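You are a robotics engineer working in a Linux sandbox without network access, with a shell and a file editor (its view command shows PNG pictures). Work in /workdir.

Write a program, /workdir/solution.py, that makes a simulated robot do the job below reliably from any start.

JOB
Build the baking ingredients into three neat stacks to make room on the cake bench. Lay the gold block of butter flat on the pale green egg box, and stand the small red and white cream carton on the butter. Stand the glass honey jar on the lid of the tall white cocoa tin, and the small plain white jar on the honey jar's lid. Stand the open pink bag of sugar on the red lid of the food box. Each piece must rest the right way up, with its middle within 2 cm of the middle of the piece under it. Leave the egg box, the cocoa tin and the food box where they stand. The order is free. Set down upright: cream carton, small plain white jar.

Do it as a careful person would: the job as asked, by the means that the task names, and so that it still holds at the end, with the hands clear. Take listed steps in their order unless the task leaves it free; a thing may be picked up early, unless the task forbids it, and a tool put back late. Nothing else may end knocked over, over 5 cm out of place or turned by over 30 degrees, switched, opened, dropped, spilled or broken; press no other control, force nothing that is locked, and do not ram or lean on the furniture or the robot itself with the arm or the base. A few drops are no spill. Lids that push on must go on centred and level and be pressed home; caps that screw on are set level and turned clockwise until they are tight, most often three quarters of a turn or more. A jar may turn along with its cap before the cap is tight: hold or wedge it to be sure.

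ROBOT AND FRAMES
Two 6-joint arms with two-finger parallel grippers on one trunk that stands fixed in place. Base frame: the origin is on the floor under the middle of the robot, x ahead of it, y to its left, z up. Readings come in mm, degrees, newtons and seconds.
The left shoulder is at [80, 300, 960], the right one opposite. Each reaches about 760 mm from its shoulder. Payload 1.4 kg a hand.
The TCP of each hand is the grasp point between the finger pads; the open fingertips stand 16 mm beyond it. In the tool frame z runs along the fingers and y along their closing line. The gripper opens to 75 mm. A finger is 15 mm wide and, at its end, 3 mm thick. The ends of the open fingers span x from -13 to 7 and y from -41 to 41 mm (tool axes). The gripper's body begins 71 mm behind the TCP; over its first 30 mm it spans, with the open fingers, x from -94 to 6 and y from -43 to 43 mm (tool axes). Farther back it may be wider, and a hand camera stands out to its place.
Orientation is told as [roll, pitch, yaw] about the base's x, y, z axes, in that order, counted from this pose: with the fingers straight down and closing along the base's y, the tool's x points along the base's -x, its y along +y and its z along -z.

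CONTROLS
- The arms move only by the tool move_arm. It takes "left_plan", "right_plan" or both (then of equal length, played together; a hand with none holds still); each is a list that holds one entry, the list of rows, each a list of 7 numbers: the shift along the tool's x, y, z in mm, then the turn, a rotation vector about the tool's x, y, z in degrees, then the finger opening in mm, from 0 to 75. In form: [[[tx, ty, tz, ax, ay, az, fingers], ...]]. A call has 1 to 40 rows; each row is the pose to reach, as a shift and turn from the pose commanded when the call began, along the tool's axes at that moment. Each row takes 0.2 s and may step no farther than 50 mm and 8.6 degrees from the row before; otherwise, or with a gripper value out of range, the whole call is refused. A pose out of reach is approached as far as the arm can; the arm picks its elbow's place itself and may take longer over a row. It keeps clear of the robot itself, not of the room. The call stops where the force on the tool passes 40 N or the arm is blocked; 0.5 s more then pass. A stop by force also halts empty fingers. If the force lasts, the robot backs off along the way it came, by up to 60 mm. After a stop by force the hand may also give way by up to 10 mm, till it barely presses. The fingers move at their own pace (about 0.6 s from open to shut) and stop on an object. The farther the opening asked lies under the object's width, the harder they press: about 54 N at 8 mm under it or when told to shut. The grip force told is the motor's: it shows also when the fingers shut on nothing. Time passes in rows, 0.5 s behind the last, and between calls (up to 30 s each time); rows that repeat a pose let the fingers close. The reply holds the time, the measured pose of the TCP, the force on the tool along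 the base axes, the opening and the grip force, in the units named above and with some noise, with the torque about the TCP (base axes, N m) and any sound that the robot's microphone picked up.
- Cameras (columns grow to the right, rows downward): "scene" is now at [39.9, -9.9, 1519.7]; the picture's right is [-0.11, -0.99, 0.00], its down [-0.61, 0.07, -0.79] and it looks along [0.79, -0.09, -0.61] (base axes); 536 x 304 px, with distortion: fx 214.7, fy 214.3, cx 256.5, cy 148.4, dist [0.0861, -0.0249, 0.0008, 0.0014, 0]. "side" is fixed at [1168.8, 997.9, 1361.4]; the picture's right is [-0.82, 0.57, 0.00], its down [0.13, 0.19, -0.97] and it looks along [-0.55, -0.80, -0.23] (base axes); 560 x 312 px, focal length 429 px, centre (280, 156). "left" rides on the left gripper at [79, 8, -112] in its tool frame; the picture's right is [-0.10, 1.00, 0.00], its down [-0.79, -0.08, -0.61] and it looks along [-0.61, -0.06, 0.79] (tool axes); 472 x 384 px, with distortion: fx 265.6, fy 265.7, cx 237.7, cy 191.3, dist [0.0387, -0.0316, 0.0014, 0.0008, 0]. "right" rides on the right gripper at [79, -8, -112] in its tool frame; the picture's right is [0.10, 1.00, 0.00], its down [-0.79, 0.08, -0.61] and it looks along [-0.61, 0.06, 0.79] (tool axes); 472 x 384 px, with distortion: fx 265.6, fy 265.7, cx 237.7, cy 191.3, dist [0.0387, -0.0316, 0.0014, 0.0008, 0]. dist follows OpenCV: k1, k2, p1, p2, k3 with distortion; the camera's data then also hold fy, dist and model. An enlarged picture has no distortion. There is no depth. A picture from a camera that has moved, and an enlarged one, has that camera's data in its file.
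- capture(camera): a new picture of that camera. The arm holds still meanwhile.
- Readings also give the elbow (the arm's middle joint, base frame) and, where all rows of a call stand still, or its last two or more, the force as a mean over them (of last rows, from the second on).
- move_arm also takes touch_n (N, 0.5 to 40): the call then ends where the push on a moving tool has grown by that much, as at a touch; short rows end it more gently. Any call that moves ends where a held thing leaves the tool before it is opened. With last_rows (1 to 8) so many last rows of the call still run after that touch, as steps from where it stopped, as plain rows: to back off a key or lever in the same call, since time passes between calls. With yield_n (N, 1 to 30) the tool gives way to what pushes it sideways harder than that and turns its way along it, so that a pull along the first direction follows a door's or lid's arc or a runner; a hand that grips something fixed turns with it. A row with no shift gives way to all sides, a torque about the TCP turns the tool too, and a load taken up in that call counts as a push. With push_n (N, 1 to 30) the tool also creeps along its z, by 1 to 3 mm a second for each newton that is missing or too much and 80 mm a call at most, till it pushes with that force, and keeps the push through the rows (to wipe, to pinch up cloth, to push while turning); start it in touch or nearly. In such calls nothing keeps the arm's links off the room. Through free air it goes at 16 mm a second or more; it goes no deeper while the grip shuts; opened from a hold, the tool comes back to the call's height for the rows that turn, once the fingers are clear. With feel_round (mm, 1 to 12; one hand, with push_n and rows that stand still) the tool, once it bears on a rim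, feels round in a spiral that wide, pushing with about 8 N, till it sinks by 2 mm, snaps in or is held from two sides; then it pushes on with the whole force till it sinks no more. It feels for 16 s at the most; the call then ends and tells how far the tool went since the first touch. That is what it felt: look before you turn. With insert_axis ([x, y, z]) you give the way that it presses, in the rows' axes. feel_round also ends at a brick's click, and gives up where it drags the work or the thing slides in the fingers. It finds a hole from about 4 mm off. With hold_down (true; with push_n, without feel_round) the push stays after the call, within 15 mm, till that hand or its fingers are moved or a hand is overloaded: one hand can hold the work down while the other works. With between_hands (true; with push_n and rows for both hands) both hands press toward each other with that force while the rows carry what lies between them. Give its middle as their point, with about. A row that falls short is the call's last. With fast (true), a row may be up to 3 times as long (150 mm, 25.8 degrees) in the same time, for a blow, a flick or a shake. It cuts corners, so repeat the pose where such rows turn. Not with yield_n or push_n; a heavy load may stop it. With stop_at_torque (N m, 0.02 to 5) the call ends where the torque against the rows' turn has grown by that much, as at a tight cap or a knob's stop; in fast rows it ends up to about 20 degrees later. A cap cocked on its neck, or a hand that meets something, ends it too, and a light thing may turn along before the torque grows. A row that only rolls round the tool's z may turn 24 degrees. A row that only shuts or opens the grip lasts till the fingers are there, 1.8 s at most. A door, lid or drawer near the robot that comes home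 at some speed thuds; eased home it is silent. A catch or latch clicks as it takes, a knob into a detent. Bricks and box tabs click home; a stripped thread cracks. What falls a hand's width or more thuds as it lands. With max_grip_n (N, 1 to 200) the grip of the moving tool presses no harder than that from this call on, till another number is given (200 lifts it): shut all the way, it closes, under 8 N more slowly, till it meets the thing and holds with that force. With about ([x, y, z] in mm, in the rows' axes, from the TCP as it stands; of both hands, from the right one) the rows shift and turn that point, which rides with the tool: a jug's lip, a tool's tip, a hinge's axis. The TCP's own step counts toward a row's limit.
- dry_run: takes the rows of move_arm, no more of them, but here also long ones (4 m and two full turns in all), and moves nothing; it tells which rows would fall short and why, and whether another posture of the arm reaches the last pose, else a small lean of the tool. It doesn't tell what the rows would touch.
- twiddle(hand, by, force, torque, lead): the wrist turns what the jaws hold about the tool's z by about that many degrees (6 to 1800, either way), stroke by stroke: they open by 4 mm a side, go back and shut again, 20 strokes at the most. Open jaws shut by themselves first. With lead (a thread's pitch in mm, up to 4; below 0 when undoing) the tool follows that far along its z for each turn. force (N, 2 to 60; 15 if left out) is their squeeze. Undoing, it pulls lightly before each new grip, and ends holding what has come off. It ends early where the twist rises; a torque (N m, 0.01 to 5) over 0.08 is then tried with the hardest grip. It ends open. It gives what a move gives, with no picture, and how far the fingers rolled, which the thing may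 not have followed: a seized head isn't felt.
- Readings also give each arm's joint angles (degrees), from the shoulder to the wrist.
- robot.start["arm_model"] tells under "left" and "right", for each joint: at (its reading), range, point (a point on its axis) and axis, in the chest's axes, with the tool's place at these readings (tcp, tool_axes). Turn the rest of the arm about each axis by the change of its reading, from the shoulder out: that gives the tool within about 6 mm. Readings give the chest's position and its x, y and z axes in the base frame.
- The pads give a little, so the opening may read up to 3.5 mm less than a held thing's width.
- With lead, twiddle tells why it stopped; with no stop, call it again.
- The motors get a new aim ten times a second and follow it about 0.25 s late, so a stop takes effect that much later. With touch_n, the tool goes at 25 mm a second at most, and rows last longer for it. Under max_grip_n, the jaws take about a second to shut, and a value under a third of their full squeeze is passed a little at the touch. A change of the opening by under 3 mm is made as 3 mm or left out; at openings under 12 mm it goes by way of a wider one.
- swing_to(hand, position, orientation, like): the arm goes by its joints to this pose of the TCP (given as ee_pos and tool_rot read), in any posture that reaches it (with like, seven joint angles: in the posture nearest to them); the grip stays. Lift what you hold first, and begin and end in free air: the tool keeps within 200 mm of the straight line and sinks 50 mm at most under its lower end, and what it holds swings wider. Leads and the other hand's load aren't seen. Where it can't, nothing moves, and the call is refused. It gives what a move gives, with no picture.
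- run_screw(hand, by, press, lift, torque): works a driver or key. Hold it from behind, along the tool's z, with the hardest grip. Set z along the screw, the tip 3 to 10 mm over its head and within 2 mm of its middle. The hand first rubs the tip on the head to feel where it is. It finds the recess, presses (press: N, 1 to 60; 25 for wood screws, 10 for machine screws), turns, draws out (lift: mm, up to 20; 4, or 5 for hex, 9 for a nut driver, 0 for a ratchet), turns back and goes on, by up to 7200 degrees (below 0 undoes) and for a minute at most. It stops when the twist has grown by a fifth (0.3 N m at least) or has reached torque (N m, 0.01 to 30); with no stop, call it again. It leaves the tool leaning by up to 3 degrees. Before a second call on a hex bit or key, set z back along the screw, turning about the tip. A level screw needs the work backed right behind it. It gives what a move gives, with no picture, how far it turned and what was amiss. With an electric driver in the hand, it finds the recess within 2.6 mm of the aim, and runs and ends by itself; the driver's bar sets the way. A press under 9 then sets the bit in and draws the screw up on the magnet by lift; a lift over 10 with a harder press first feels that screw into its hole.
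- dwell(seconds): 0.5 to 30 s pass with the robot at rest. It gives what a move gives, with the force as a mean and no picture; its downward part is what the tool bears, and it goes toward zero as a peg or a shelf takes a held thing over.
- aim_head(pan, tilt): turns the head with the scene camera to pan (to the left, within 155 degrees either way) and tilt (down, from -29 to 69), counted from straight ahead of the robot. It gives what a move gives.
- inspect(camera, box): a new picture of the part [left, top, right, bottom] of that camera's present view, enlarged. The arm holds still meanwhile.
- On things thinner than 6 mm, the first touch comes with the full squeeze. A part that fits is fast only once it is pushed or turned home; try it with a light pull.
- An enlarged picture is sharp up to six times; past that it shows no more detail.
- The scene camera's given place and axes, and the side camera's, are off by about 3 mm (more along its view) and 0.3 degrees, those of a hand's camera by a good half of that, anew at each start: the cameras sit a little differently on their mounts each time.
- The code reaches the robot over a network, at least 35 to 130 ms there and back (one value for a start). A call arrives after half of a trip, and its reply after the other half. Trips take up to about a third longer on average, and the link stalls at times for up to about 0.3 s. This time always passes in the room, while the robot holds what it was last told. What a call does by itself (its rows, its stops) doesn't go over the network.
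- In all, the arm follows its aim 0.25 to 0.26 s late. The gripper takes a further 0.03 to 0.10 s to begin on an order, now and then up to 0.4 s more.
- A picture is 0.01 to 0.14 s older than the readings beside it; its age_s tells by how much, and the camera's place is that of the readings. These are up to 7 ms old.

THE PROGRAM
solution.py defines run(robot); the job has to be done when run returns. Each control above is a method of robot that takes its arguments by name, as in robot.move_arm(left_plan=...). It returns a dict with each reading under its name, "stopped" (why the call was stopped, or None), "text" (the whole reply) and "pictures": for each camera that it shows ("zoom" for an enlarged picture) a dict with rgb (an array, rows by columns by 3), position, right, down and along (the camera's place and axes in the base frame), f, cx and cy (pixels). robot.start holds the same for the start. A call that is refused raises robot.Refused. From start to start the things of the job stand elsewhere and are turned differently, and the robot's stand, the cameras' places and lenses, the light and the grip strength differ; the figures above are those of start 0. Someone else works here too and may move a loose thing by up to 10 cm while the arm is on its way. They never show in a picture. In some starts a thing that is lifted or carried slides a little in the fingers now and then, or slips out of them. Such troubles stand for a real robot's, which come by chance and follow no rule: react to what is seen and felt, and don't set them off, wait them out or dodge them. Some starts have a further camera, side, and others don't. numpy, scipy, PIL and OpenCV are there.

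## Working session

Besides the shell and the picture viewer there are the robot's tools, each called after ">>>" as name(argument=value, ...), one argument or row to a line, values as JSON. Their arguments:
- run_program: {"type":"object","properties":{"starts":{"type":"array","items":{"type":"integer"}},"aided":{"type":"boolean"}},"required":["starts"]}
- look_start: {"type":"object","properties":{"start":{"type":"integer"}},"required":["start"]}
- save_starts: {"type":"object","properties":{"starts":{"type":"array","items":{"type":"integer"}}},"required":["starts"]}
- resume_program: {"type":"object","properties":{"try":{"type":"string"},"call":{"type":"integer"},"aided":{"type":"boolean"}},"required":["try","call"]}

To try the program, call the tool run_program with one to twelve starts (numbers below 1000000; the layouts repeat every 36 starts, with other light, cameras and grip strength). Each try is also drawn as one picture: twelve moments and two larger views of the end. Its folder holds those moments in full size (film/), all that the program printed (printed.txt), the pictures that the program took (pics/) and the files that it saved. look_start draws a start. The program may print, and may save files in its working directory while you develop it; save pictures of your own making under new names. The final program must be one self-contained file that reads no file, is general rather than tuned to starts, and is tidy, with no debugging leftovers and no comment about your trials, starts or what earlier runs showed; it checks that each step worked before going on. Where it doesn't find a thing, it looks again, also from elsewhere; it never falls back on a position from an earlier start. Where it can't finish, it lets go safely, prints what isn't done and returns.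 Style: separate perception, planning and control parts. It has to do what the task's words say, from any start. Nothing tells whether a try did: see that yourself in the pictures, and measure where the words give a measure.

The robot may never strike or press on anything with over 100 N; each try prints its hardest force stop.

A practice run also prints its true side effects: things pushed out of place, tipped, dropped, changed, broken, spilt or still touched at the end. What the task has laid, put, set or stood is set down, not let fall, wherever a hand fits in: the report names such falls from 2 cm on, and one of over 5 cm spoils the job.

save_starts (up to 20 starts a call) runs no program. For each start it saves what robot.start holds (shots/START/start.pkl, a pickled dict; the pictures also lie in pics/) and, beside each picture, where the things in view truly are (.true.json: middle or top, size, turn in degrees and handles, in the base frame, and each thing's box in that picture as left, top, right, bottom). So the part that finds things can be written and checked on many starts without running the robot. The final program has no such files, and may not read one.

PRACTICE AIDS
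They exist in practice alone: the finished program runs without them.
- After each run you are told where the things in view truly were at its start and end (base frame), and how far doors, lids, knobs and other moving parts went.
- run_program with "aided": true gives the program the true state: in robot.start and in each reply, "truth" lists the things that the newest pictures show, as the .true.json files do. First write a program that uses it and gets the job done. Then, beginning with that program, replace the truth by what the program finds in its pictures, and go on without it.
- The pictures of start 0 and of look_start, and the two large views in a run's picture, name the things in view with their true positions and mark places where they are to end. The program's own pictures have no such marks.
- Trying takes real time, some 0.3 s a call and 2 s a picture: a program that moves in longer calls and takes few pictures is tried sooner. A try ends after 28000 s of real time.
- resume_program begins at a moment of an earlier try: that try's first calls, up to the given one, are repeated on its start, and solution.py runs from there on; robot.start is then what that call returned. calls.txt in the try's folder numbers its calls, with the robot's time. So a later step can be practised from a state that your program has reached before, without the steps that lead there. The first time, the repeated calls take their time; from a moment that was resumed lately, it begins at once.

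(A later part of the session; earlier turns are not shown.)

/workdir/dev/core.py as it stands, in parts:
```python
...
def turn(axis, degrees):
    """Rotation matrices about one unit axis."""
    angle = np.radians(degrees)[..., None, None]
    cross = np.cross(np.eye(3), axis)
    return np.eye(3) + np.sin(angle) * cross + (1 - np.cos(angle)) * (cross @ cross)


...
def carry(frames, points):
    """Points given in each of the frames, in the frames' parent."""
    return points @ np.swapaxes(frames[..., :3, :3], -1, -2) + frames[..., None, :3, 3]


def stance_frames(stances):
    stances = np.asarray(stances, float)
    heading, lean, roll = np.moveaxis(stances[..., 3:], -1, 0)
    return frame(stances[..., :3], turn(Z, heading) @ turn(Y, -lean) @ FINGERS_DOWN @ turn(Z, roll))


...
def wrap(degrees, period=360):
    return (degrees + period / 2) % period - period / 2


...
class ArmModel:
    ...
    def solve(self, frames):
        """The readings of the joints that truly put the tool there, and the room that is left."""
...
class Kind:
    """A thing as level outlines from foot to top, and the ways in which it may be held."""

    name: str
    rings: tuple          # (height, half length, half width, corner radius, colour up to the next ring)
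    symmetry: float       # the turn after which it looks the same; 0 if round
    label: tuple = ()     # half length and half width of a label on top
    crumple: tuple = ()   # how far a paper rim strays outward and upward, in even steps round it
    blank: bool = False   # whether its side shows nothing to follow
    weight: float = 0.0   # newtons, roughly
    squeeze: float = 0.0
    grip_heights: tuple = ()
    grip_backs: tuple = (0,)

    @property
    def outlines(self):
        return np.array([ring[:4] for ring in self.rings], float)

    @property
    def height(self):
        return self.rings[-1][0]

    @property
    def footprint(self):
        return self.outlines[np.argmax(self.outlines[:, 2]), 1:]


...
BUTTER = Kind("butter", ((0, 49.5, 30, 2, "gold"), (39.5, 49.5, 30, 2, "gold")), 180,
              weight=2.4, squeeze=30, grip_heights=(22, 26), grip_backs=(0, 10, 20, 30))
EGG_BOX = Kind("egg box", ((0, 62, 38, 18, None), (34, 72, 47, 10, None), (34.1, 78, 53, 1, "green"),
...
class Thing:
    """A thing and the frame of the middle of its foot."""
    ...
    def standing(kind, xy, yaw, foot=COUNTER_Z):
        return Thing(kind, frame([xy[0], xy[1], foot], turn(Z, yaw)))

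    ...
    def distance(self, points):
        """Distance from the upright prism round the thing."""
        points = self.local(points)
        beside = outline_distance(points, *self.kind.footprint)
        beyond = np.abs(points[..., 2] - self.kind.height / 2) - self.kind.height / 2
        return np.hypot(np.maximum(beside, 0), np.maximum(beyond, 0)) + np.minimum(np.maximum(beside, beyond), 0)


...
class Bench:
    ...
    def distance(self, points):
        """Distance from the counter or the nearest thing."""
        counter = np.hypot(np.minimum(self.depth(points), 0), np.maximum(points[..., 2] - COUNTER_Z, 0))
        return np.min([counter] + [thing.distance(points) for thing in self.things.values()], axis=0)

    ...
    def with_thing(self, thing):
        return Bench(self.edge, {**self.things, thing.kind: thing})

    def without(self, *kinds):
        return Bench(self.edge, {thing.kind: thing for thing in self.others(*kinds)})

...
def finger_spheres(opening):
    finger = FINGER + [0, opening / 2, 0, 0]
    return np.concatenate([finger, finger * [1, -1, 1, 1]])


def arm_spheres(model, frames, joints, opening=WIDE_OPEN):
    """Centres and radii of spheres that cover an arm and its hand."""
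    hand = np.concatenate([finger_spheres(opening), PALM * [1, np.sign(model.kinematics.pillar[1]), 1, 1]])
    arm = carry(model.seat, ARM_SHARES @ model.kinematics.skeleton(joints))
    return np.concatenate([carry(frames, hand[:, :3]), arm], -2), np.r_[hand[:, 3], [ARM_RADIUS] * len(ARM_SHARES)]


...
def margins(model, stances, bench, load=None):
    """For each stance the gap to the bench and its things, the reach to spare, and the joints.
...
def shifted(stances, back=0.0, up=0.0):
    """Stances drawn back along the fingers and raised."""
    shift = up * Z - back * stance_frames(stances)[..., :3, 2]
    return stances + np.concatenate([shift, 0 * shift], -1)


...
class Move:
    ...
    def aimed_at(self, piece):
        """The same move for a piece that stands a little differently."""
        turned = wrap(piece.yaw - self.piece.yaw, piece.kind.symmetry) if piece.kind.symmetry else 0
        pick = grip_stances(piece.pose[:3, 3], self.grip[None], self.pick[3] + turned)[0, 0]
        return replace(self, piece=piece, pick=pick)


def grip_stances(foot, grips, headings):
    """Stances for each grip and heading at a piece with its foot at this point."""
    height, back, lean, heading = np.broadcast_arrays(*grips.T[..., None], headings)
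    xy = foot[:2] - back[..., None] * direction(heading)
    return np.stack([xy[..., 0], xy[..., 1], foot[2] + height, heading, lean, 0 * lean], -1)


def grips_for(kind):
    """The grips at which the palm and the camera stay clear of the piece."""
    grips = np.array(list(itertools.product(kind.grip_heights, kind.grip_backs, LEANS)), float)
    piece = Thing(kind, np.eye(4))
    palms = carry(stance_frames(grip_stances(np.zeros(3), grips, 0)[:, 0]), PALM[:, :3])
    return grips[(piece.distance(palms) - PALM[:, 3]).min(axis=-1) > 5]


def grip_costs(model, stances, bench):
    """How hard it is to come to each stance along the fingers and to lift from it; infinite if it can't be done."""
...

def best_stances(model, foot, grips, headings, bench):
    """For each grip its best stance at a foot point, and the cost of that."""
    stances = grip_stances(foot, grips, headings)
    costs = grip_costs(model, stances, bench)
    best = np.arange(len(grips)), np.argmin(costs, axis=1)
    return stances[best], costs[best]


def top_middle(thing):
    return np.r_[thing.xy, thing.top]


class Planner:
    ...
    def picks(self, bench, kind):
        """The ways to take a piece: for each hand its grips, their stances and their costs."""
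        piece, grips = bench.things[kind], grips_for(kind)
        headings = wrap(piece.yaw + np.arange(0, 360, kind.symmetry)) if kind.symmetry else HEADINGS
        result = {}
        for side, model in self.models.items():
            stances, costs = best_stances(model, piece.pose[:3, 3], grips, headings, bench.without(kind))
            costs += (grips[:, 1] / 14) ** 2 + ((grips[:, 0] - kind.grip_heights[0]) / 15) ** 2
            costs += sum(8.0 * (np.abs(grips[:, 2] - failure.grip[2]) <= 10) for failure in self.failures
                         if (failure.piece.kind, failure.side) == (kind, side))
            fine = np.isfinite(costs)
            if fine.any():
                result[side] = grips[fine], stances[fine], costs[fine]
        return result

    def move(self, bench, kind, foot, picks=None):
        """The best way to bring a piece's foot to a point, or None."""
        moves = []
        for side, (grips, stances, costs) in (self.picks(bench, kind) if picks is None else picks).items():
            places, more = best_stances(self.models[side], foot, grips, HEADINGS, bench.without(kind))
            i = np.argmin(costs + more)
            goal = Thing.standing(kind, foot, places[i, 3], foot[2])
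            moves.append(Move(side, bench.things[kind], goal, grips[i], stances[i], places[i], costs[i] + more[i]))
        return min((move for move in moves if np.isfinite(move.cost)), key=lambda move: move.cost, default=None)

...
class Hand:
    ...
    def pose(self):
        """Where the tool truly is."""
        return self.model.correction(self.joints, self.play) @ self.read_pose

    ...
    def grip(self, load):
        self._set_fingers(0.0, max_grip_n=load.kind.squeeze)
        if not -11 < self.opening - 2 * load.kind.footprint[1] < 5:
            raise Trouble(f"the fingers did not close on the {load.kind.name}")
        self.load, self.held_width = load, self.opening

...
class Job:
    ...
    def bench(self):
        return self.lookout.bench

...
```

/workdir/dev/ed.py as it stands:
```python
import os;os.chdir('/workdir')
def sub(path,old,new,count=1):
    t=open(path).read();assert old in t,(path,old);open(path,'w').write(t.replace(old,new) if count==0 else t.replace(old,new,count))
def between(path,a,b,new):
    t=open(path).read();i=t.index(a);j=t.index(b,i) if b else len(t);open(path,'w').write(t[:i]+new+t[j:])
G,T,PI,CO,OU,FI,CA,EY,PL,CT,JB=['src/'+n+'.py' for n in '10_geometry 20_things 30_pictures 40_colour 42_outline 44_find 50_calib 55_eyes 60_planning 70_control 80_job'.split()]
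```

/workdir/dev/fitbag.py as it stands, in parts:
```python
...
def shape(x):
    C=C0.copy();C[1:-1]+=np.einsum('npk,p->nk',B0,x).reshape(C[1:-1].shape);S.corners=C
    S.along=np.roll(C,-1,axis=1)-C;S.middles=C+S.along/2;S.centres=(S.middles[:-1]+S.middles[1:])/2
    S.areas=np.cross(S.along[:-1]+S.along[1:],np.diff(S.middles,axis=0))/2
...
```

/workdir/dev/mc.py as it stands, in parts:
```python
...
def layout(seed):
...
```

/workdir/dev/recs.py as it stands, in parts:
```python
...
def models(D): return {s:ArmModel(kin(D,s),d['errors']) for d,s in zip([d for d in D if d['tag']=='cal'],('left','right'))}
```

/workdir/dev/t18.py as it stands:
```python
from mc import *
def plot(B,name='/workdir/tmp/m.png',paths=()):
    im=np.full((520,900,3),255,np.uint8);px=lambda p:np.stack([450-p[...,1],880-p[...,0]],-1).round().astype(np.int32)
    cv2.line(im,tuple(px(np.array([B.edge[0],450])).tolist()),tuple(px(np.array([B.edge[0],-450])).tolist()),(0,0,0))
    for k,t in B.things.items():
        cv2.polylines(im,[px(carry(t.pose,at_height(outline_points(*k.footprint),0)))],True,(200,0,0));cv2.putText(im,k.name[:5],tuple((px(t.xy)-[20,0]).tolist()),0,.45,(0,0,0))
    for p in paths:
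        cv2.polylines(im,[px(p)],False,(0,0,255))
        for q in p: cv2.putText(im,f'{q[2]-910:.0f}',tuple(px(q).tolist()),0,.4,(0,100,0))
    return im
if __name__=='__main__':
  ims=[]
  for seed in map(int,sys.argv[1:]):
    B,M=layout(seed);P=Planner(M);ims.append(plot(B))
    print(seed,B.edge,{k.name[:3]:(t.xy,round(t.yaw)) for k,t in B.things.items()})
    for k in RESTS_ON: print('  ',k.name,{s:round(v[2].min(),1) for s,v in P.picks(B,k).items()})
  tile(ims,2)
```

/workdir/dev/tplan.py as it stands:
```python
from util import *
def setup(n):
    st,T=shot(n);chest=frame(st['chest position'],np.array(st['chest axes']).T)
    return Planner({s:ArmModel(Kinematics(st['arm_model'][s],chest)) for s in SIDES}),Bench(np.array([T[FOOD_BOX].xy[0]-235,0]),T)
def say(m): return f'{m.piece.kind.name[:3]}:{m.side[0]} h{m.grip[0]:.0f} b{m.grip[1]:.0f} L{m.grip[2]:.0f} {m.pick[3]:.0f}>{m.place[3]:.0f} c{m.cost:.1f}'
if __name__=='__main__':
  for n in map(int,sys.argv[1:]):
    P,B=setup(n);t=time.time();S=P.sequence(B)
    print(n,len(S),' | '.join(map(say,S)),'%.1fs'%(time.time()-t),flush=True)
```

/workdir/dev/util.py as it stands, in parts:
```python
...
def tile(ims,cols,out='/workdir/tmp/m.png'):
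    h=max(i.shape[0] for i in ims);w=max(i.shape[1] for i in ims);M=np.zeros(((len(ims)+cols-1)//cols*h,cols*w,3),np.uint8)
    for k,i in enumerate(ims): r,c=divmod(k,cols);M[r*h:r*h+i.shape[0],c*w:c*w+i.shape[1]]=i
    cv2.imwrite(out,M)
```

```bash
cd /workdir/dev; export OMP_NUM_THREADS=1; head -1 ../tmp/mc2.txt; timeout 100 python3 t18.py 240 51 2; cat ../tmp/mc[23].txt | grep -oE '[a-z]{3}:[lr] h[0-9]+ b[0-9]+ L[0-9]+ [-0-9>]+ c[0-9.]+' | awk '{c=substr($6,2)+0; if(c>12) print}' | sort | head -40
```

```text
51 OK 13s hon:r h50 b0 L70 24>12 c0.0 | bag:r h75 b0 L85 0>30 c1.9 | sma:r h27 b0 L75 0>12 c1.7 | cre:r h75 b0 L65 57>48 c0.2 PARK | but:l h26 b0 L30 0>0 c6.9 | cre:l h75 b0 L65 -42>0 c0.4
240 [474.3   0. ] {'foo': (array([709.3, -36.8]), 90), 'sma': (array([ 579.3, -276.8]), 0), 'egg': (array([612. , 223.5]), 12), 'coc': (array([ 676.7, -231. ]), 0), 'bag': (array([590.4, -72.8]), 0), 'but': (array([638.5, 111.6]), 0), 'hon': (array([ 543.6, -157.8]), 0), 'cre': (array([508.8, 318. ]), 18)}
   bag of sugar {'left': np.float64(17.7), 'right': np.float64(7.9)}
   butter {}
   cream carton {'left': np.float64(0.4)}
   honey jar {'left': np.float64(3.1), 'right': np.float64(0.1)}
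   small jar {'right': np.float64(0.0)}
51 [421.9   0. ] {'foo': (array([656.9,  10.2]), 90), 'sma': (array([ 526.9, -229.8]), 0), 'egg': (array([530.3, 306.4]), 39), 'coc': (array([ 656. , -181.5]), 0), 'bag': (array([497. , -13.1]), 0), 'but': (array([584.5, 174.7]), 0), 'hon': (array([ 469.1, -108.7]), 0), 'cre': (array([490.8, 122.1]), 147)}
   bag of sugar {'left': np.float64(3.8), 'right': np.float64(3.8)}
   butter {}
   cream carton {'left': np.float64(0.2), 'right': np.float64(10.3)}
   honey jar {'left': np.float64(2.4), 'right': np.float64(0.0)}
   small jar {'left': np.float64(13.9), 'right': np.float64(0.0)}
2 [472.4   0. ] {'foo': (array([707.4, -91.2]), 90), 'sma': (array([ 577.4, -331.2]), 0), 'egg': (array([561.2, 179.8]), 131), 'coc': (array([ 671.9, -401.6]), 0), 'bag': (array([533.5, -97.2]), 0), 'but': (array([642.9,  54.9]), 0), 'hon': (array([ 535.1, -232.5]), 0), 'cre': (array([504.8,  79.4]), 163)}
   bag of sugar {'left': np.float64(2.1), 'right': np.float64(0.8)}
   butter {}
   cream carton {'left': np.float64(0.2), 'right': np.float64(4.2)}
   honey jar {'left': np.float64(2.1), 'right': np.float64(0.0)}
   small jar {'right': np.float64(1.2)}
but:l h26 b0 L30 0>-6 c27.3
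but:l h26 b30 L90 0>-12 c19.2
but:l h26 b30 L90 1>-6 c13.2
but:l h26 b30 L90 2>6 c53.3
but:r h26 b30 L85 0>60 c21.6
hon:r h58 b0 L70 -12>0 c16.2
sma:r h27 b0 L85 -6>-6 c13.1
sma:r h27 b0 L85 -6>12 c13.7
sma:r h27 b0 L85 0>0 c14.3
sma:r h27 b0 L85 0>12 c13.1
sma:r h27 b0 L85 0>6 c16.5
```

View /workdir/tmp/m.png

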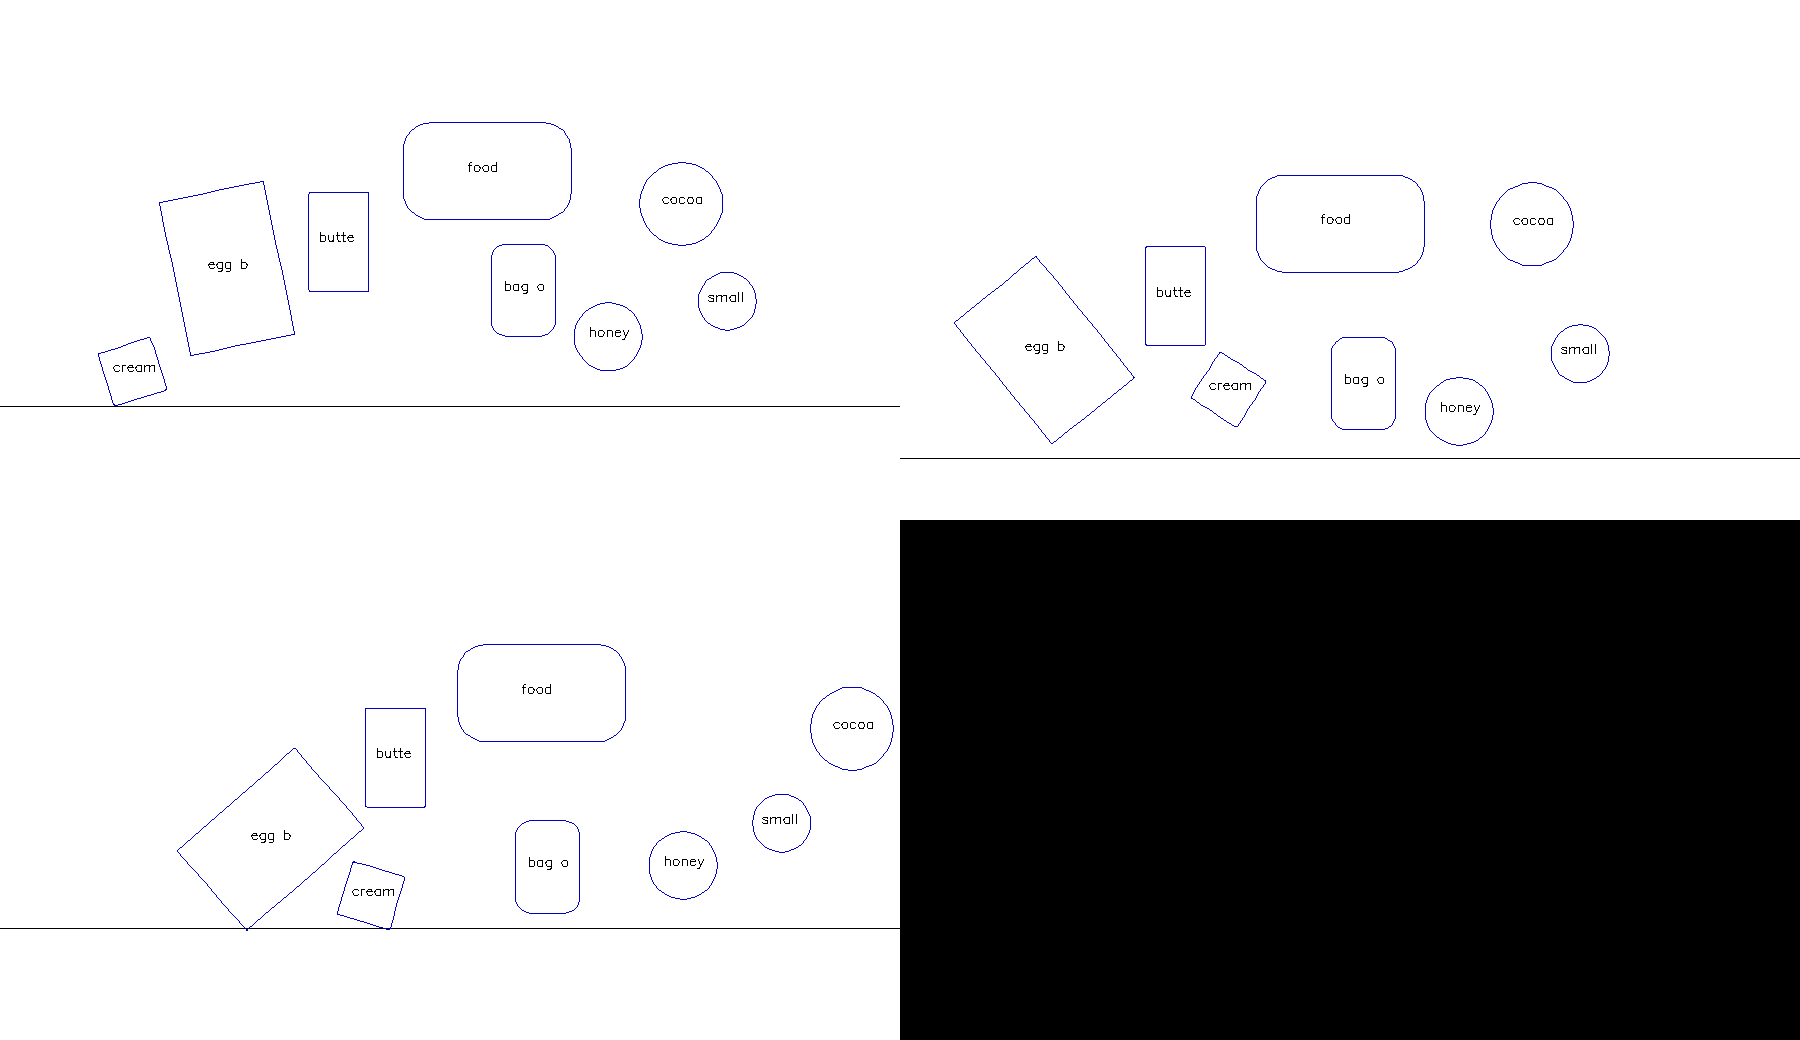

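```bash
cd /workdir && cat > /tmp/e.py <<'EOF'
import sys; sys.path.insert(0,'/workdir/dev')
from ed import *
between(PL,'def best_stances(','def top_middle','''def pick_stances(piece, grips):
    """For each grip the stances that take a piece, and what it costs where the fingers come at it askew."""
    kind = piece.kind
    headings = wrap(piece.yaw + np.arange(0, 360, kind.symmetry)) if kind.symmetry else HEADINGS
    skews = np.tile(kind.grip_skews, len(headings))
    stances = np.repeat(grip_stances(piece.pose[:3, 3], grips, headings), len(kind.grip_skews), axis=1)
    stances[..., 3] += skews
    fingers = finger_spheres(WIDE_OPEN)
    leeway = (piece.distance(carry(stance_frames(stances), fingers[:, :3])) - fingers[:, 3]).min(axis=-1)
    return stances, np.where((skews == 0) | (leeway > 2), np.abs(skews) / 2, np.inf)


def cheapest(stances, costs):
    """For each grip its best stance, and the cost of that."""
    best = np.arange(len(stances)), np.argmin(costs, axis=1)
    return stances[best], costs[best]


''')
sub(PL,'''        piece, grips = bench.things[kind], grips_for(kind)
        headings = wrap(piece.yaw + np.arange(0, 360, kind.symmetry)) if kind.symmetry else HEADINGS
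        result = {}
        for side, model in self.models.items():
            stances, costs = best_stances(model, piece.pose[:3, 3], grips, headings, bench.without(kind))
''','''        grips = grips_for(kind)
        choices, askew = pick_stances(bench.things[kind], grips)
        result = {}
        for side, model in self.models.items():
            stances, costs = cheapest(choices, askew + grip_costs(model, choices, bench.without(kind)))
''')
sub(PL,'''            places, more = best_stances(self.models[side], foot, grips, HEADINGS, bench.without(kind))
''','''            choices = grip_stances(foot, grips, HEADINGS)
            places, more = cheapest(choices, grip_costs(self.models[side], choices, bench.without(kind)))
''')
sub(PL,'''        pick = grip_stances(piece.pose[:3, 3], self.grip[None], self.pick[3] + turned)[0, 0]
        return replace(self, piece=piece, pick=pick)
''','''        position = piece.pose[:3, 3] + turn(Z, turned) @ (self.pick[:3] - self.piece.pose[:3, 3])
        return replace(self, piece=piece, pick=np.r_[position, self.pick[3] + turned, self.pick[4:]])
''')
sub(T,"    grip_backs: tuple = (0,)\n","    grip_backs: tuple = (0,)\n    grip_skews: tuple = (0,)\n")
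sub(T,"grip_backs=(0, 10, 20, 30))","grip_backs=(0, 10, 20, 30),\n              grip_skews=(0, -4, 4, -8, 8, -12, 12))")
sub('dev/tplan.py',"{m.pick[3]:.0f}>","{m.pick[3]:.0f}>")
EOF
python3 /tmp/e.py; cd dev; export OMP_NUM_THREADS=1; for s in 2 240 51; do timeout 200 python3 mc.py $s $((s+1)); done; grep -E "but:[lr] h26 b[0-9]+ L[0-9]+ [-0-9>]+ c(1[3-9]|[2-9][0-9])" ../tmp/mc[23].txt | cut -d: -f2 | cut -d' ' -f1 | while read s; do timeout 200 python3 mc.py $s $((s+1)); done; timeout 200 python3 tplan.py 0 18 21
```

```text
2 FAIL 6s bag:r h75 b0 L90 0>18 c0.8 | hon:r h50 b0 L80 6>-12 c0.0 | sma:r h27 b0 L80 -6>-12 c6.0
240 FAIL 6s hon:r h50 b0 L85 24>6 c0.1 | bag:r h75 b10 L80 0>24 c2.4 | sma:r h27 b0 L80 0>6 c2.3
51 OK 15s hon:r h50 b0 L70 24>12 c0.0 | bag:r h75 b0 L85 0>30 c1.9 | sma:r h27 b0 L75 0>12 c1.7 | cre:r h75 b0 L65 57>48 c0.2 PARK | but:l h26 b0 L30 0>0 c6.9 | cre:l h75 b0 L65 -42>0 c0.4
74 OK 11s bag:l h75 b0 L85 0>-30 c2.1 | but:r h26 b30 L85 0>60 c21.6 | cre:l h75 b0 L65 2>-6 c0.1 | hon:r h50 b0 L60 24>12 c0.1 | sma:r h27 b0 L70 6>12 c0.0
100 OK 10s hon:r h50 b0 L80 18>12 c0.0 | bag:r h75 b10 L85 0>24 c2.0 | but:l h26 b30 L90 10>6 c12.7 | cre:l h75 b0 L65 -29>6 c0.3 | sma:r h27 b0 L85 0>12 c11.1
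204 OK 9s but:l h26 b20 L90 8>-6 c15.6 | cre:l h75 b0 L65 -20>-12 c0.6 | bag:r h75 b0 L95 0>24 c0.8 | hon:r h50 b0 L80 -12>0 c3.5 | sma:r h27 b0 L80 0>0 c3.8
205 OK 9s bag:l h75 b0 L85 0>-24 c1.6 | but:l h26 b0 L30 0>-6 c27.3 | cre:l h75 b0 L65 -10>-6 c0.5 | hon:r h50 b0 L70 30>0 c0.0 | sma:r h27 b0 L80 0>0 c1.8
232 OK 10s hon:r h50 b0 L75 18>0 c0.0 | bag:r h75 b0 L85 0>24 c1.1 | but:l h26 b30 L90 1>-6 c13.2 | cre:l h75 b0 L65 25>-12 c0.6 | sma:r h27 b0 L75 0>0 c0.0
0 5 hon:r h50 b0 L75 12>0 c0.0 | bag:r h75 b0 L85 0>18 c1.0 | but:r h26 b10 L90 8>30 c9.8 | cre:l h75 b0 L65 -47>-18 c2.3 | sma:r h27 b0 L80 -6>0 c2.8 4.0s
18 5 bag:r h75 b18 L90 0>18 c7.0 | but:r h26 b0 L80 0>42 c1.5 | cre:l h75 b0 L65 -10>-18 c0.1 | hon:r h50 b0 L75 6>0 c0.0 | sma:r h27 b0 L80 -6>0 c4.1 5.0s
21 5 bag:l h75 b10 L90 0>-24 c1.8 | but:l h26 b10 L50 0>12 c4.4 | hon:r h50 b0 L75 6>0 c0.2 | sma:r h27 b0 L80 0>0 c3.6 | cre:l h75 b0 L70 13>0 c0.0 2.7s
```

```bash
cd /workdir/dev; export OMP_NUM_THREADS=1; cat > t19.py <<'EOF'
from t18 import *
seed=int(sys.argv[1]);B,M=layout(seed);B=B.without(CARTON)
for k in (SUGAR,HONEY_JAR,SMALL_JAR): s=B.things[RESTS_ON[k]];B=B.with_thing(Thing.standing(k,s.xy,0,s.top))
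k=BUTTER;piece=B.things[k];grips=grips_for(k);print(piece.xy,piece.yaw,B.things[EGG_BOX].xy)
m=M['left'];ST,askew=pick_stances(piece,grips)
for i in range(len(grips)):
  if grips[i][0]==26 and grips[i][1] in (0,20,30) and 40<=grips[i][2]<=55:
    for j in range(ST.shape[1]):
        st=ST[i,j]
        if not 0<=st[3]<=13: continue
        R=[margins(m,shifted(st[None],*a),B.without(k))[:2] for a in ((0,0),(0,16),(24,0),(48,0),(80,0))]
        f=stance_frames(st);c,r=arm_spheres(m,f,m.solve(f)[0]);d=B.without(k).distance(c)-r;w=np.argmin(d)
        print(grips[i],st[3],askew[i,j],'gap',np.array([r[0][0] for r in R]).round(),'room',np.array([r[1][0] for r in R]).round(),'worst',carry(np.linalg.inv(f),c[w][None]).round(),c[w].round())
EOF
timeout 200 python3 t19.py 240 | head -50
```

```text
[638.5 111.6] 0.0 [612.  223.5]
[26.  0. 40.] 0.0 0.0 gap [-6. -2. -2.  6. 12.] room [12.  6. 18. 22. 26.] worst [[ -2.  62. -65.]] [598. 173. 987.]
[26.  0. 40.] 4.0 2.0 gap [-6. -1. -1.  8. 15.] room [ 9.  3. 14. 18. 22.] worst [[ -2.  62. -65.]] [594. 170. 987.]
[26.  0. 40.] 8.0 4.0 gap [-6.  0.  1. 11. 18.] room [ 5. -1. 10. 13. 16.] worst [[ -2.  62. -65.]] [590. 167. 987.]
[26.  0. 40.] 12.0 6.0 gap [-6.  0.  3. 13. 21.] room [ 1. -5.  5.  8.  9.] worst [[ -2.  62. -65.]] [586. 163. 987.]
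[26.  0. 45.] 0.0 0.0 gap [-10.  -4.  -6.   3.   9.] room [32. 26. 40. 46. 53.] worst [[ -2.  62. -65.]] [594. 173. 983.]
[26.  0. 45.] 4.0 2.0 gap [-10.  -3.  -4.   6.  12.] room [29. 22. 36. 41. 47.] worst [[ -2.  62. -65.]] [590. 170. 983.]
[26.  0. 45.] 8.0 4.0 gap [-10.  -1.  -1.   9.  15.] room [24. 18. 31. 36. 41.] worst [[ -2.  62. -65.]] [586. 166. 983.]
[26.  0. 45.] 12.0 inf gap [-10.   1.   2.  12.  19.] room [19. 13. 25. 29. 33.] worst [[ -2.  62. -65.]] [582. 162. 983.]
[26.  0. 50.] 0.0 0.0 gap [-14.  -5.  -9.   2.   5.] room [52. 46. 61. 70. 79.] worst [[ -2.  62. -65.]] [590. 173. 979.]
[26.  0. 50.] 4.0 2.0 gap [-14.  -4.  -6.   4.   9.] room [48. 42. 57. 64. 73.] worst [[ -2.  61. -65.]] [586. 170. 979.]
[26.  0. 50.] 8.0 4.0 gap [-14.  -2.  -3.   6.  13.] room [43. 37. 51. 58. 65.] worst [[ -2.  62. -65.]] [582. 166. 979.]
[26.  0. 50.] 12.0 inf gap [-12.   1.   1.   8.  18.] room [37. 31. 45. 50. 56.] worst [[ -2.  61. -65.]] [578. 162. 979.]
[26.  0. 55.] 0.0 0.0 gap [-18.  -6. -10.  -3.   4.] room [ 71.  65.  82.  93. 105.] worst [[ -2.  62. -65.]] [586. 173. 975.]
[26.  0. 55.] 4.0 2.0 gap [-18.  -4.  -7.  -2.   8.] room [67. 61. 77. 87. 98.] worst [[ -2.  62. -65.]] [582. 169. 975.]
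[26.  0. 55.] 8.0 4.0 gap [-16.  -2.  -4.   0.  11.] room [61. 56. 71. 80. 89.] worst [[ -2.  62. -65.]] [578. 165. 975.]
[26.  0. 55.] 12.0 inf gap [-12.  -2.  -4.   4.  16.] room [55. 49. 64. 72. 80.] worst [[ -2.  62. -65.]] [575. 161. 975.]
[26. 20. 40.] 0.0 0.0 gap [-8. -5. -3.  3.  8.] room [29. 23. 34. 38. 42.] worst [[  0.  50. -45.]] [590. 161. 970.]
[26. 20. 40.] 4.0 2.0 gap [-7. -4. -3.  5. 11.] room [26. 19. 30. 34. 37.] worst [[  0.  50. -45.]] [586. 159. 970.]
[26. 20. 40.] 8.0 4.0 gap [-6. -3. -2.  7. 14.] room [22. 16. 26. 29. 31.] worst [[ -2.  62. -65.]] [570. 167. 987.]
[26. 20. 40.] 12.0 6.0 gap [-6. -1.  0. 10. 17.] room [18. 11. 21. 23. 24.] worst [[ -2.  62. -65.]] [566. 163. 987.]
[26. 20. 45.] 0.0 0.0 gap [-10.  -7.  -7.  -1.   7.] room [49. 43. 56. 62. 68.] worst [[ -2.  62. -65.]] [574. 173. 983.]
[26. 20. 45.] 4.0 2.0 gap [-10.  -6.  -7.   2.   9.] room [45. 39. 52. 57. 62.] worst [[ -2.  62. -65.]] [570. 170. 983.]
[26. 20. 45.] 8.0 4.0 gap [-10.  -5.  -5.   5.  12.] room [41. 35. 47. 51. 55.] worst [[ -2.  62. -65.]] [566. 166. 983.]
[26. 20. 45.] 12.0 inf gap [-10.  -3.  -2.   8.  15.] room [36. 29. 41. 44. 47.] worst [[ -2.  62. -65.]] [562. 162. 983.]
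[26. 20. 50.] 0.0 0.0 gap [-14.  -9. -12.  -2.   2.] room [69. 62. 78. 86. 94.] worst [[ -2.  62. -65.]] [570. 173. 979.]
[26. 20. 50.] 4.0 2.0 gap [-14.  -8. -10.   1.   5.] room [65. 58. 73. 80. 87.] worst [[ -2.  62. -65.]] [566. 170. 979.]
[26. 20. 50.] 8.0 4.0 gap [-14.  -6.  -7.   4.   9.] room [60. 53. 67. 73. 80.] worst [[ -2.  62. -65.]] [562. 166. 979.]
[26. 20. 50.] 12.0 inf gap [-14.  -3.  -3.   8.  14.] room [54. 48. 60. 66. 71.] worst [[ -2.  61. -65.]] [558. 162. 979.]
[26. 20. 55.] 0.0 0.0 gap [-18. -10. -14.  -3.  -0.] room [ 88.  82.  99. 109. 120.] worst [[ -2.  62. -65.]] [566. 173. 975.]
[26. 20. 55.] 4.0 2.0 gap [-18.  -8. -11.  -0.   4.] room [ 83.  77.  93. 102. 112.] worst [[ -2.  62. -65.]] [562. 169. 975.]
[26. 20. 55.] 8.0 4.0 gap [-18.  -6.  -7.   3.   9.] room [ 78.  72.  87.  95. 104.] worst [[ -2.  62. -65.]] [558. 165. 975.]
[26. 20. 55.] 12.0 inf gap [-16.  -3.  -3.   8.  15.] room [72. 66. 80. 87. 94.] worst [[ -2.  62. -65.]] [555. 161. 975.]
[26. 30. 40.] 0.0 0.0 gap [-11.  -5.  -3.   1.   6.] room [37. 31. 42. 46. 49.] worst [[  0.  50. -45.]] [580. 161. 970.]
[26. 30. 40.] 4.0 2.0 gap [-9. -5. -3.  3.  9.] room [34. 28. 39. 42. 44.] worst [[  0.  50. -45.]] [576. 159. 970.]
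[26. 30. 40.] 8.0 4.0 gap [-7. -4. -2.  5. 12.] room [30. 24. 34. 37. 38.] worst [[  0.  50. -45.]] [573. 157. 970.]
[26. 30. 40.] 12.0 6.0 gap [-6. -3. -1.  8. 15.] room [26. 19. 29. 31. 31.] worst [[ -2.  62. -65.]] [556. 163. 987.]
[26. 30. 45.] 0.0 0.0 gap [-11.  -8.  -7.  -2.   5.] room [57. 51. 64. 70. 75.] worst [[  0.  50. -45.]] [577. 161. 968.]
[26. 30. 45.] 4.0 2.0 gap [-10.  -7.  -7.   0.   8.] room [54. 47. 60. 65. 69.] worst [[ -2.  62. -65.]] [560. 170. 983.]
[26. 30. 45.] 8.0 4.0 gap [-10.  -6.  -6.   3.  11.] room [49. 43. 55. 59. 62.] worst [[ -2.  62. -65.]] [556. 166. 983.]
[26. 30. 45.] 12.0 inf gap [-10.  -4.  -4.   6.  15.] room [44. 37. 49. 52. 55.] worst [[ -2.  62. -65.]] [552. 162. 983.]
[26. 30. 50.] 0.0 0.0 gap [-14. -11. -12.  -4.   2.] room [ 77.  71.  86.  93. 101.] worst [[ -2.  62. -65.]] [560. 173. 979.]
[26. 30. 50.] 4.0 2.0 gap [-14. -10. -12.  -1.   6.] room [73. 66. 81. 88. 95.] worst [[ -2.  61. -65.]] [556. 170. 979.]
[26. 30. 50.] 8.0 4.0 gap [-14.  -8.  -9.   2.  11.] room [68. 61. 75. 81. 87.] worst [[ -2.  62. -65.]] [552. 166. 979.]
[26. 30. 50.] 12.0 inf gap [-14.  -5.  -5.   6.  15.] room [62. 56. 68. 73. 78.] worst [[ -2.  61. -65.]] [548. 162. 979.]
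[26. 30. 55.] 0.0 0.0 gap [-18. -12. -16.  -5.   3.] room [ 96.  90. 107. 116. 127.] worst [[ -2.  62. -65.]] [556. 173. 975.]
[26. 30. 55.] 4.0 2.0 gap [-18. -10. -13.  -1.   7.] room [ 91.  85. 101. 110. 120.] worst [[ -2.  62. -65.]] [552. 169. 975.]
[26. 30. 55.] 8.0 4.0 gap [-17.  -8.  -9.   3.  11.] room [ 86.  80.  95. 103. 111.] worst [[ -2.  62. -65.]] [548. 165. 975.]
[26. 30. 55.] 12.0 inf gap [-12.  -5.  -3.   6.  15.] room [ 80.  74.  87.  94. 101.] worst [[ -2.  62. -65.]] [545. 161. 975.]
```

```bash
cd /workdir && cat > /tmp/e.py <<'EOF'
import sys; sys.path.insert(0,'/workdir/dev')
from ed import *
sub(T,"grip_heights=(22, 26), grip_backs","grip_heights=(22, 26, 32), grip_backs")
sub(T,"    grip_heights: tuple = ()\n    grip_backs: tuple = (0,)\n    grip_skews: tuple = (0,)\n","""    grip_heights: tuple = ()  # over its foot, the best first
    grip_backs: tuple = (0,)  # from its middle toward the hand
    grip_skews: tuple = (0,)  # of the fingers against its sides
""")
sub(PL,"costs += (grips[:, 1] / 14) ** 2 + ((grips[:, 0] - kind.grip_heights[0]) / 15) ** 2","costs += (grips[:, 1] / 14) ** 2 + 0.4 * np.argmax(grips[:, :1] == kind.grip_heights, axis=1) ** 3")
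EOF
python3 /tmp/e.py; cd dev; export OMP_NUM_THREADS=1; for s in 2 240 51 74 205; do timeout 200 python3 mc.py $s $((s+1)); done;  (timeout 500 python3 tplan.py $(seq 0 11) > ../tmp/p1.txt &); timeout 500 python3 tplan.py $(seq 12 23) > ../tmp/p2.txt; sleep 3; cat ../tmp/p[12].txt
```

```text
2 FAIL 6s bag:r h75 b0 L90 0>18 c0.8 | hon:r h50 b0 L80 6>-12 c0.0 | sma:r h27 b0 L80 -6>-12 c6.0
240 FAIL 6s hon:r h50 b0 L85 24>6 c0.1 | bag:r h75 b10 L80 0>24 c2.4 | sma:r h27 b0 L80 0>6 c2.3
51 FAIL 40s hon:r h50 b0 L70 24>12 c0.0 | bag:r h75 b0 L85 0>30 c1.9 | sma:r h27 b0 L75 0>12 c1.7 | cre:r h75 b0 L65 57>48 c0.2 PARK | !laden but:l h32 b0 L30 0>0 c5.7 | !laden but:l h32 b0 L30 0>0 c13.7 | !laden but:l h32 b0 L30 0>0 c21.7 | !laden but:l h32 b0 L30 0>0 c29.7 | !laden but:l h32 b0 L30 0>0 c37.7
74 OK 12s bag:l h75 b0 L85 0>-30 c2.1 | but:r h32 b30 L85 0>60 c19.1 | cre:l h75 b0 L65 2>-6 c0.1 | hon:r h50 b0 L60 24>12 c0.1 | sma:r h27 b0 L70 6>12 c0.0
205 OK 10s bag:l h75 b0 L85 0>-24 c1.6 | but:l h32 b0 L30 0>-6 c15.6 | cre:l h75 b0 L65 -10>-6 c0.5 | hon:r h50 b0 L70 30>0 c0.0 | sma:r h27 b0 L80 0>0 c1.8
0 5 hon:r h50 b0 L75 12>0 c0.0 | bag:r h75 b0 L85 0>18 c1.0 | sma:r h27 b0 L80 -6>0 c2.8 | but:r h22 b10 L85 8>36 c10.1 | cre:l h75 b0 L65 -47>-18 c2.3 5.7s
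1 5 hon:r h50 b0 L60 24>-6 c0.0 | bag:r h75 b0 L85 0>24 c1.8 | but:r h26 b20 L80 4>42 c8.1 | cre:l h75 b0 L65 -19>-18 c0.4 | sma:r h27 b0 L70 0>-6 c0.0 6.3s
2 5 hon:r h50 b0 L65 18>6 c0.0 | bag:r h75 b10 L75 0>18 c1.4 | but:l h26 b20 L80 0>-42 c5.4 | cre:l h75 b0 L70 -44>-12 c0.9 | sma:r h27 b0 L75 -6>6 c0.0 4.3s
3 5 hon:r h50 b0 L65 18>12 c0.0 | bag:r h75 b0 L85 0>24 c1.8 | but:l h26 b10 L65 0>-60 c5.2 | cre:l h75 b0 L65 -39>-12 c0.6 | sma:r h27 b0 L75 0>12 c0.0 5.5s
4 5 hon:r h50 b0 L70 12>6 c0.0 | bag:r h75 b10 L75 0>24 c1.7 | but:l h26 b0 L50 0>-12 c4.0 | cre:l h75 b0 L65 1>-12 c0.5 | sma:r h27 b0 L70 0>6 c0.0 6.1s
5 5 but:l h26 b0 L70 0>24 c3.7 | hon:r h50 b0 L70 6>6 c0.0 | bag:r h75 b10 L75 0>18 c1.4 | sma:r h27 b0 L80 -6>6 c1.5 | cre:l h75 b0 L70 33>-18 c2.5 5.6s
6 5 hon:r h50 b0 L80 24>12 c0.0 | bag:l h75 b18 L80 0>-24 c4.7 | but:l h26 b30 L80 0>-54 c11.0 | cre:l h75 b0 L75 0>0 c0.0 | sma:r h27 b0 L80 0>12 c9.0 3.6s
7 5 but:l h26 b0 L80 0>-36 c3.2 | cre:l h75 b0 L65 -32>-12 c0.1 | hon:r h50 b0 L60 18>6 c0.0 | bag:r h75 b0 L85 0>24 c1.7 | sma:r h27 b0 L75 0>6 c0.0 6.3s
8 5 hon:r h50 b0 L70 18>6 c0.0 | bag:r h75 b0 L85 0>24 c1.3 | but:l h26 b0 L55 0>-12 c3.2 | cre:l h75 b0 L65 -19>-12 c0.3 | sma:r h27 b0 L75 0>6 c0.7 6.3s
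9 5 but:l h26 b0 L80 0>48 c4.9 | hon:r h50 b0 L85 24>6 c2.2 | sma:r h27 b0 L80 0>6 c4.4 | cre:l h75 b0 L75 -41>-6 c2.1 | bag:l h75 b18 L80 0>-24 c5.1 3.4s
10 5 bag:r h75 b10 L90 0>30 c4.0 | but:l h26 b0 L60 0>30 c3.7 | cre:l h75 b0 L65 -42>-6 c2.0 | hon:r h50 b0 L70 -12>12 c4.6 | sma:r h27 b0 L80 0>12 c3.4 5.1s
11 5 hon:r h50 b0 L75 18>-6 c0.0 | bag:r h75 b0 L90 0>24 c1.1 | but:l h26 b20 L80 8>0 c9.5 | cre:l h75 b0 L70 -16>0 c0.0 | sma:r h27 b0 L80 0>-6 c3.1 3.8s
12 5 hon:r h50 b0 L60 12>-6 c0.0 | bag:r h75 b10 L75 0>18 c1.9 | but:l h26 b0 L60 0>-12 c2.9 | cre:l h75 b0 L65 6>-18 c0.5 | sma:r h27 b0 L70 -6>-6 c0.0 7.7s
13 5 bag:r h75 b0 L85 0>18 c1.0 | but:l h26 b0 L50 0>-30 c4.5 | hon:r h50 b0 L70 12>0 c0.0 | sma:r h27 b0 L80 -6>0 c1.8 | cre:r h75 b0 L95 21>42 c1.9 5.0s
14 5 but:l h26 b0 L75 0>-30 c2.5 | cre:l h75 b0 L65 -50>0 c2.2 | bag:l h75 b0 L85 0>-24 c1.6 | hon:r h50 b0 L70 18>12 c0.0 | sma:r h27 b0 L80 0>12 c1.9 5.6s
15 5 bag:r h75 b0 L95 0>24 c2.0 | but:l h26 b10 L65 0>-42 c4.5 | hon:r h50 b0 L75 0>12 c1.8 | cre:l h75 b0 L65 -46>0 c2.3 | sma:r h27 b0 L80 0>12 c7.9 4.2s
16 5 bag:r h75 b0 L95 0>6 c1.8 | but:l h26 b0 L80 0>-48 c4.4 | cre:l h75 b0 L75 -2>0 c0.0 | hon:r h50 b0 L75 0>0 c2.8 | sma:r h27 b0 L80 0>0 c6.2 4.6s
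17 5 bag:r h75 b0 L85 0>24 c1.1 | but:l h26 b10 L80 0>-48 c4.5 | cre:l h75 b0 L65 31>-6 c2.5 | hon:r h50 b0 L70 6>6 c0.1 | sma:r h27 b0 L80 0>6 c1.6 5.4s
18 5 bag:r h75 b18 L90 0>18 c7.0 | but:r h26 b0 L80 0>42 c1.8 | cre:l h75 b0 L65 -10>-18 c0.1 | hon:r h50 b0 L75 6>0 c0.0 | sma:r h27 b0 L80 -6>0 c4.1 6.9s
19 5 bag:l h75 b0 L85 0>-24 c1.7 | but:l h26 b20 L55 0>-24 c5.9 | cre:l h75 b0 L65 -20>0 c0.5 | hon:r h50 b0 L75 12>12 c0.3 | sma:r h27 b0 L80 0>12 c4.6 4.6s
20 5 bag:r h85 b0 L85 0>18 c1.0 | but:l h26 b20 L75 0>24 c6.9 | cre:l h75 b0 L85 -2>-12 c0.1 | hon:r h50 b0 L85 -6>-6 c1.3 | sma:r h27 b0 L80 -6>-6 c6.4 3.5s
21 5 bag:l h75 b10 L90 0>-24 c1.8 | but:l h32 b0 L55 0>12 c3.9 | cre:l h75 b0 L70 13>0 c0.0 | hon:r h50 b0 L75 6>0 c0.2 | sma:r h27 b0 L80 0>0 c3.6 3.7s
22 5 but:l h32 b0 L60 0>24 c10.6 | hon:r h50 b0 L85 18>12 c0.0 | sma:r h27 b0 L85 0>12 c12.7 | bag:r h75 b18 L90 0>24 c3.2 | cre:l h75 b0 L75 8>0 c0.0 4.1s
23 5 hon:r h50 b0 L65 18>-6 c0.0 | bag:r h75 b0 L85 0>24 c1.6 | but:l h26 b30 L80 12>-24 c14.8 | cre:l h75 b0 L65 -18>-6 c0.0 | sma:r h27 b0 L75 0>-6 c0.0 4.1s
```

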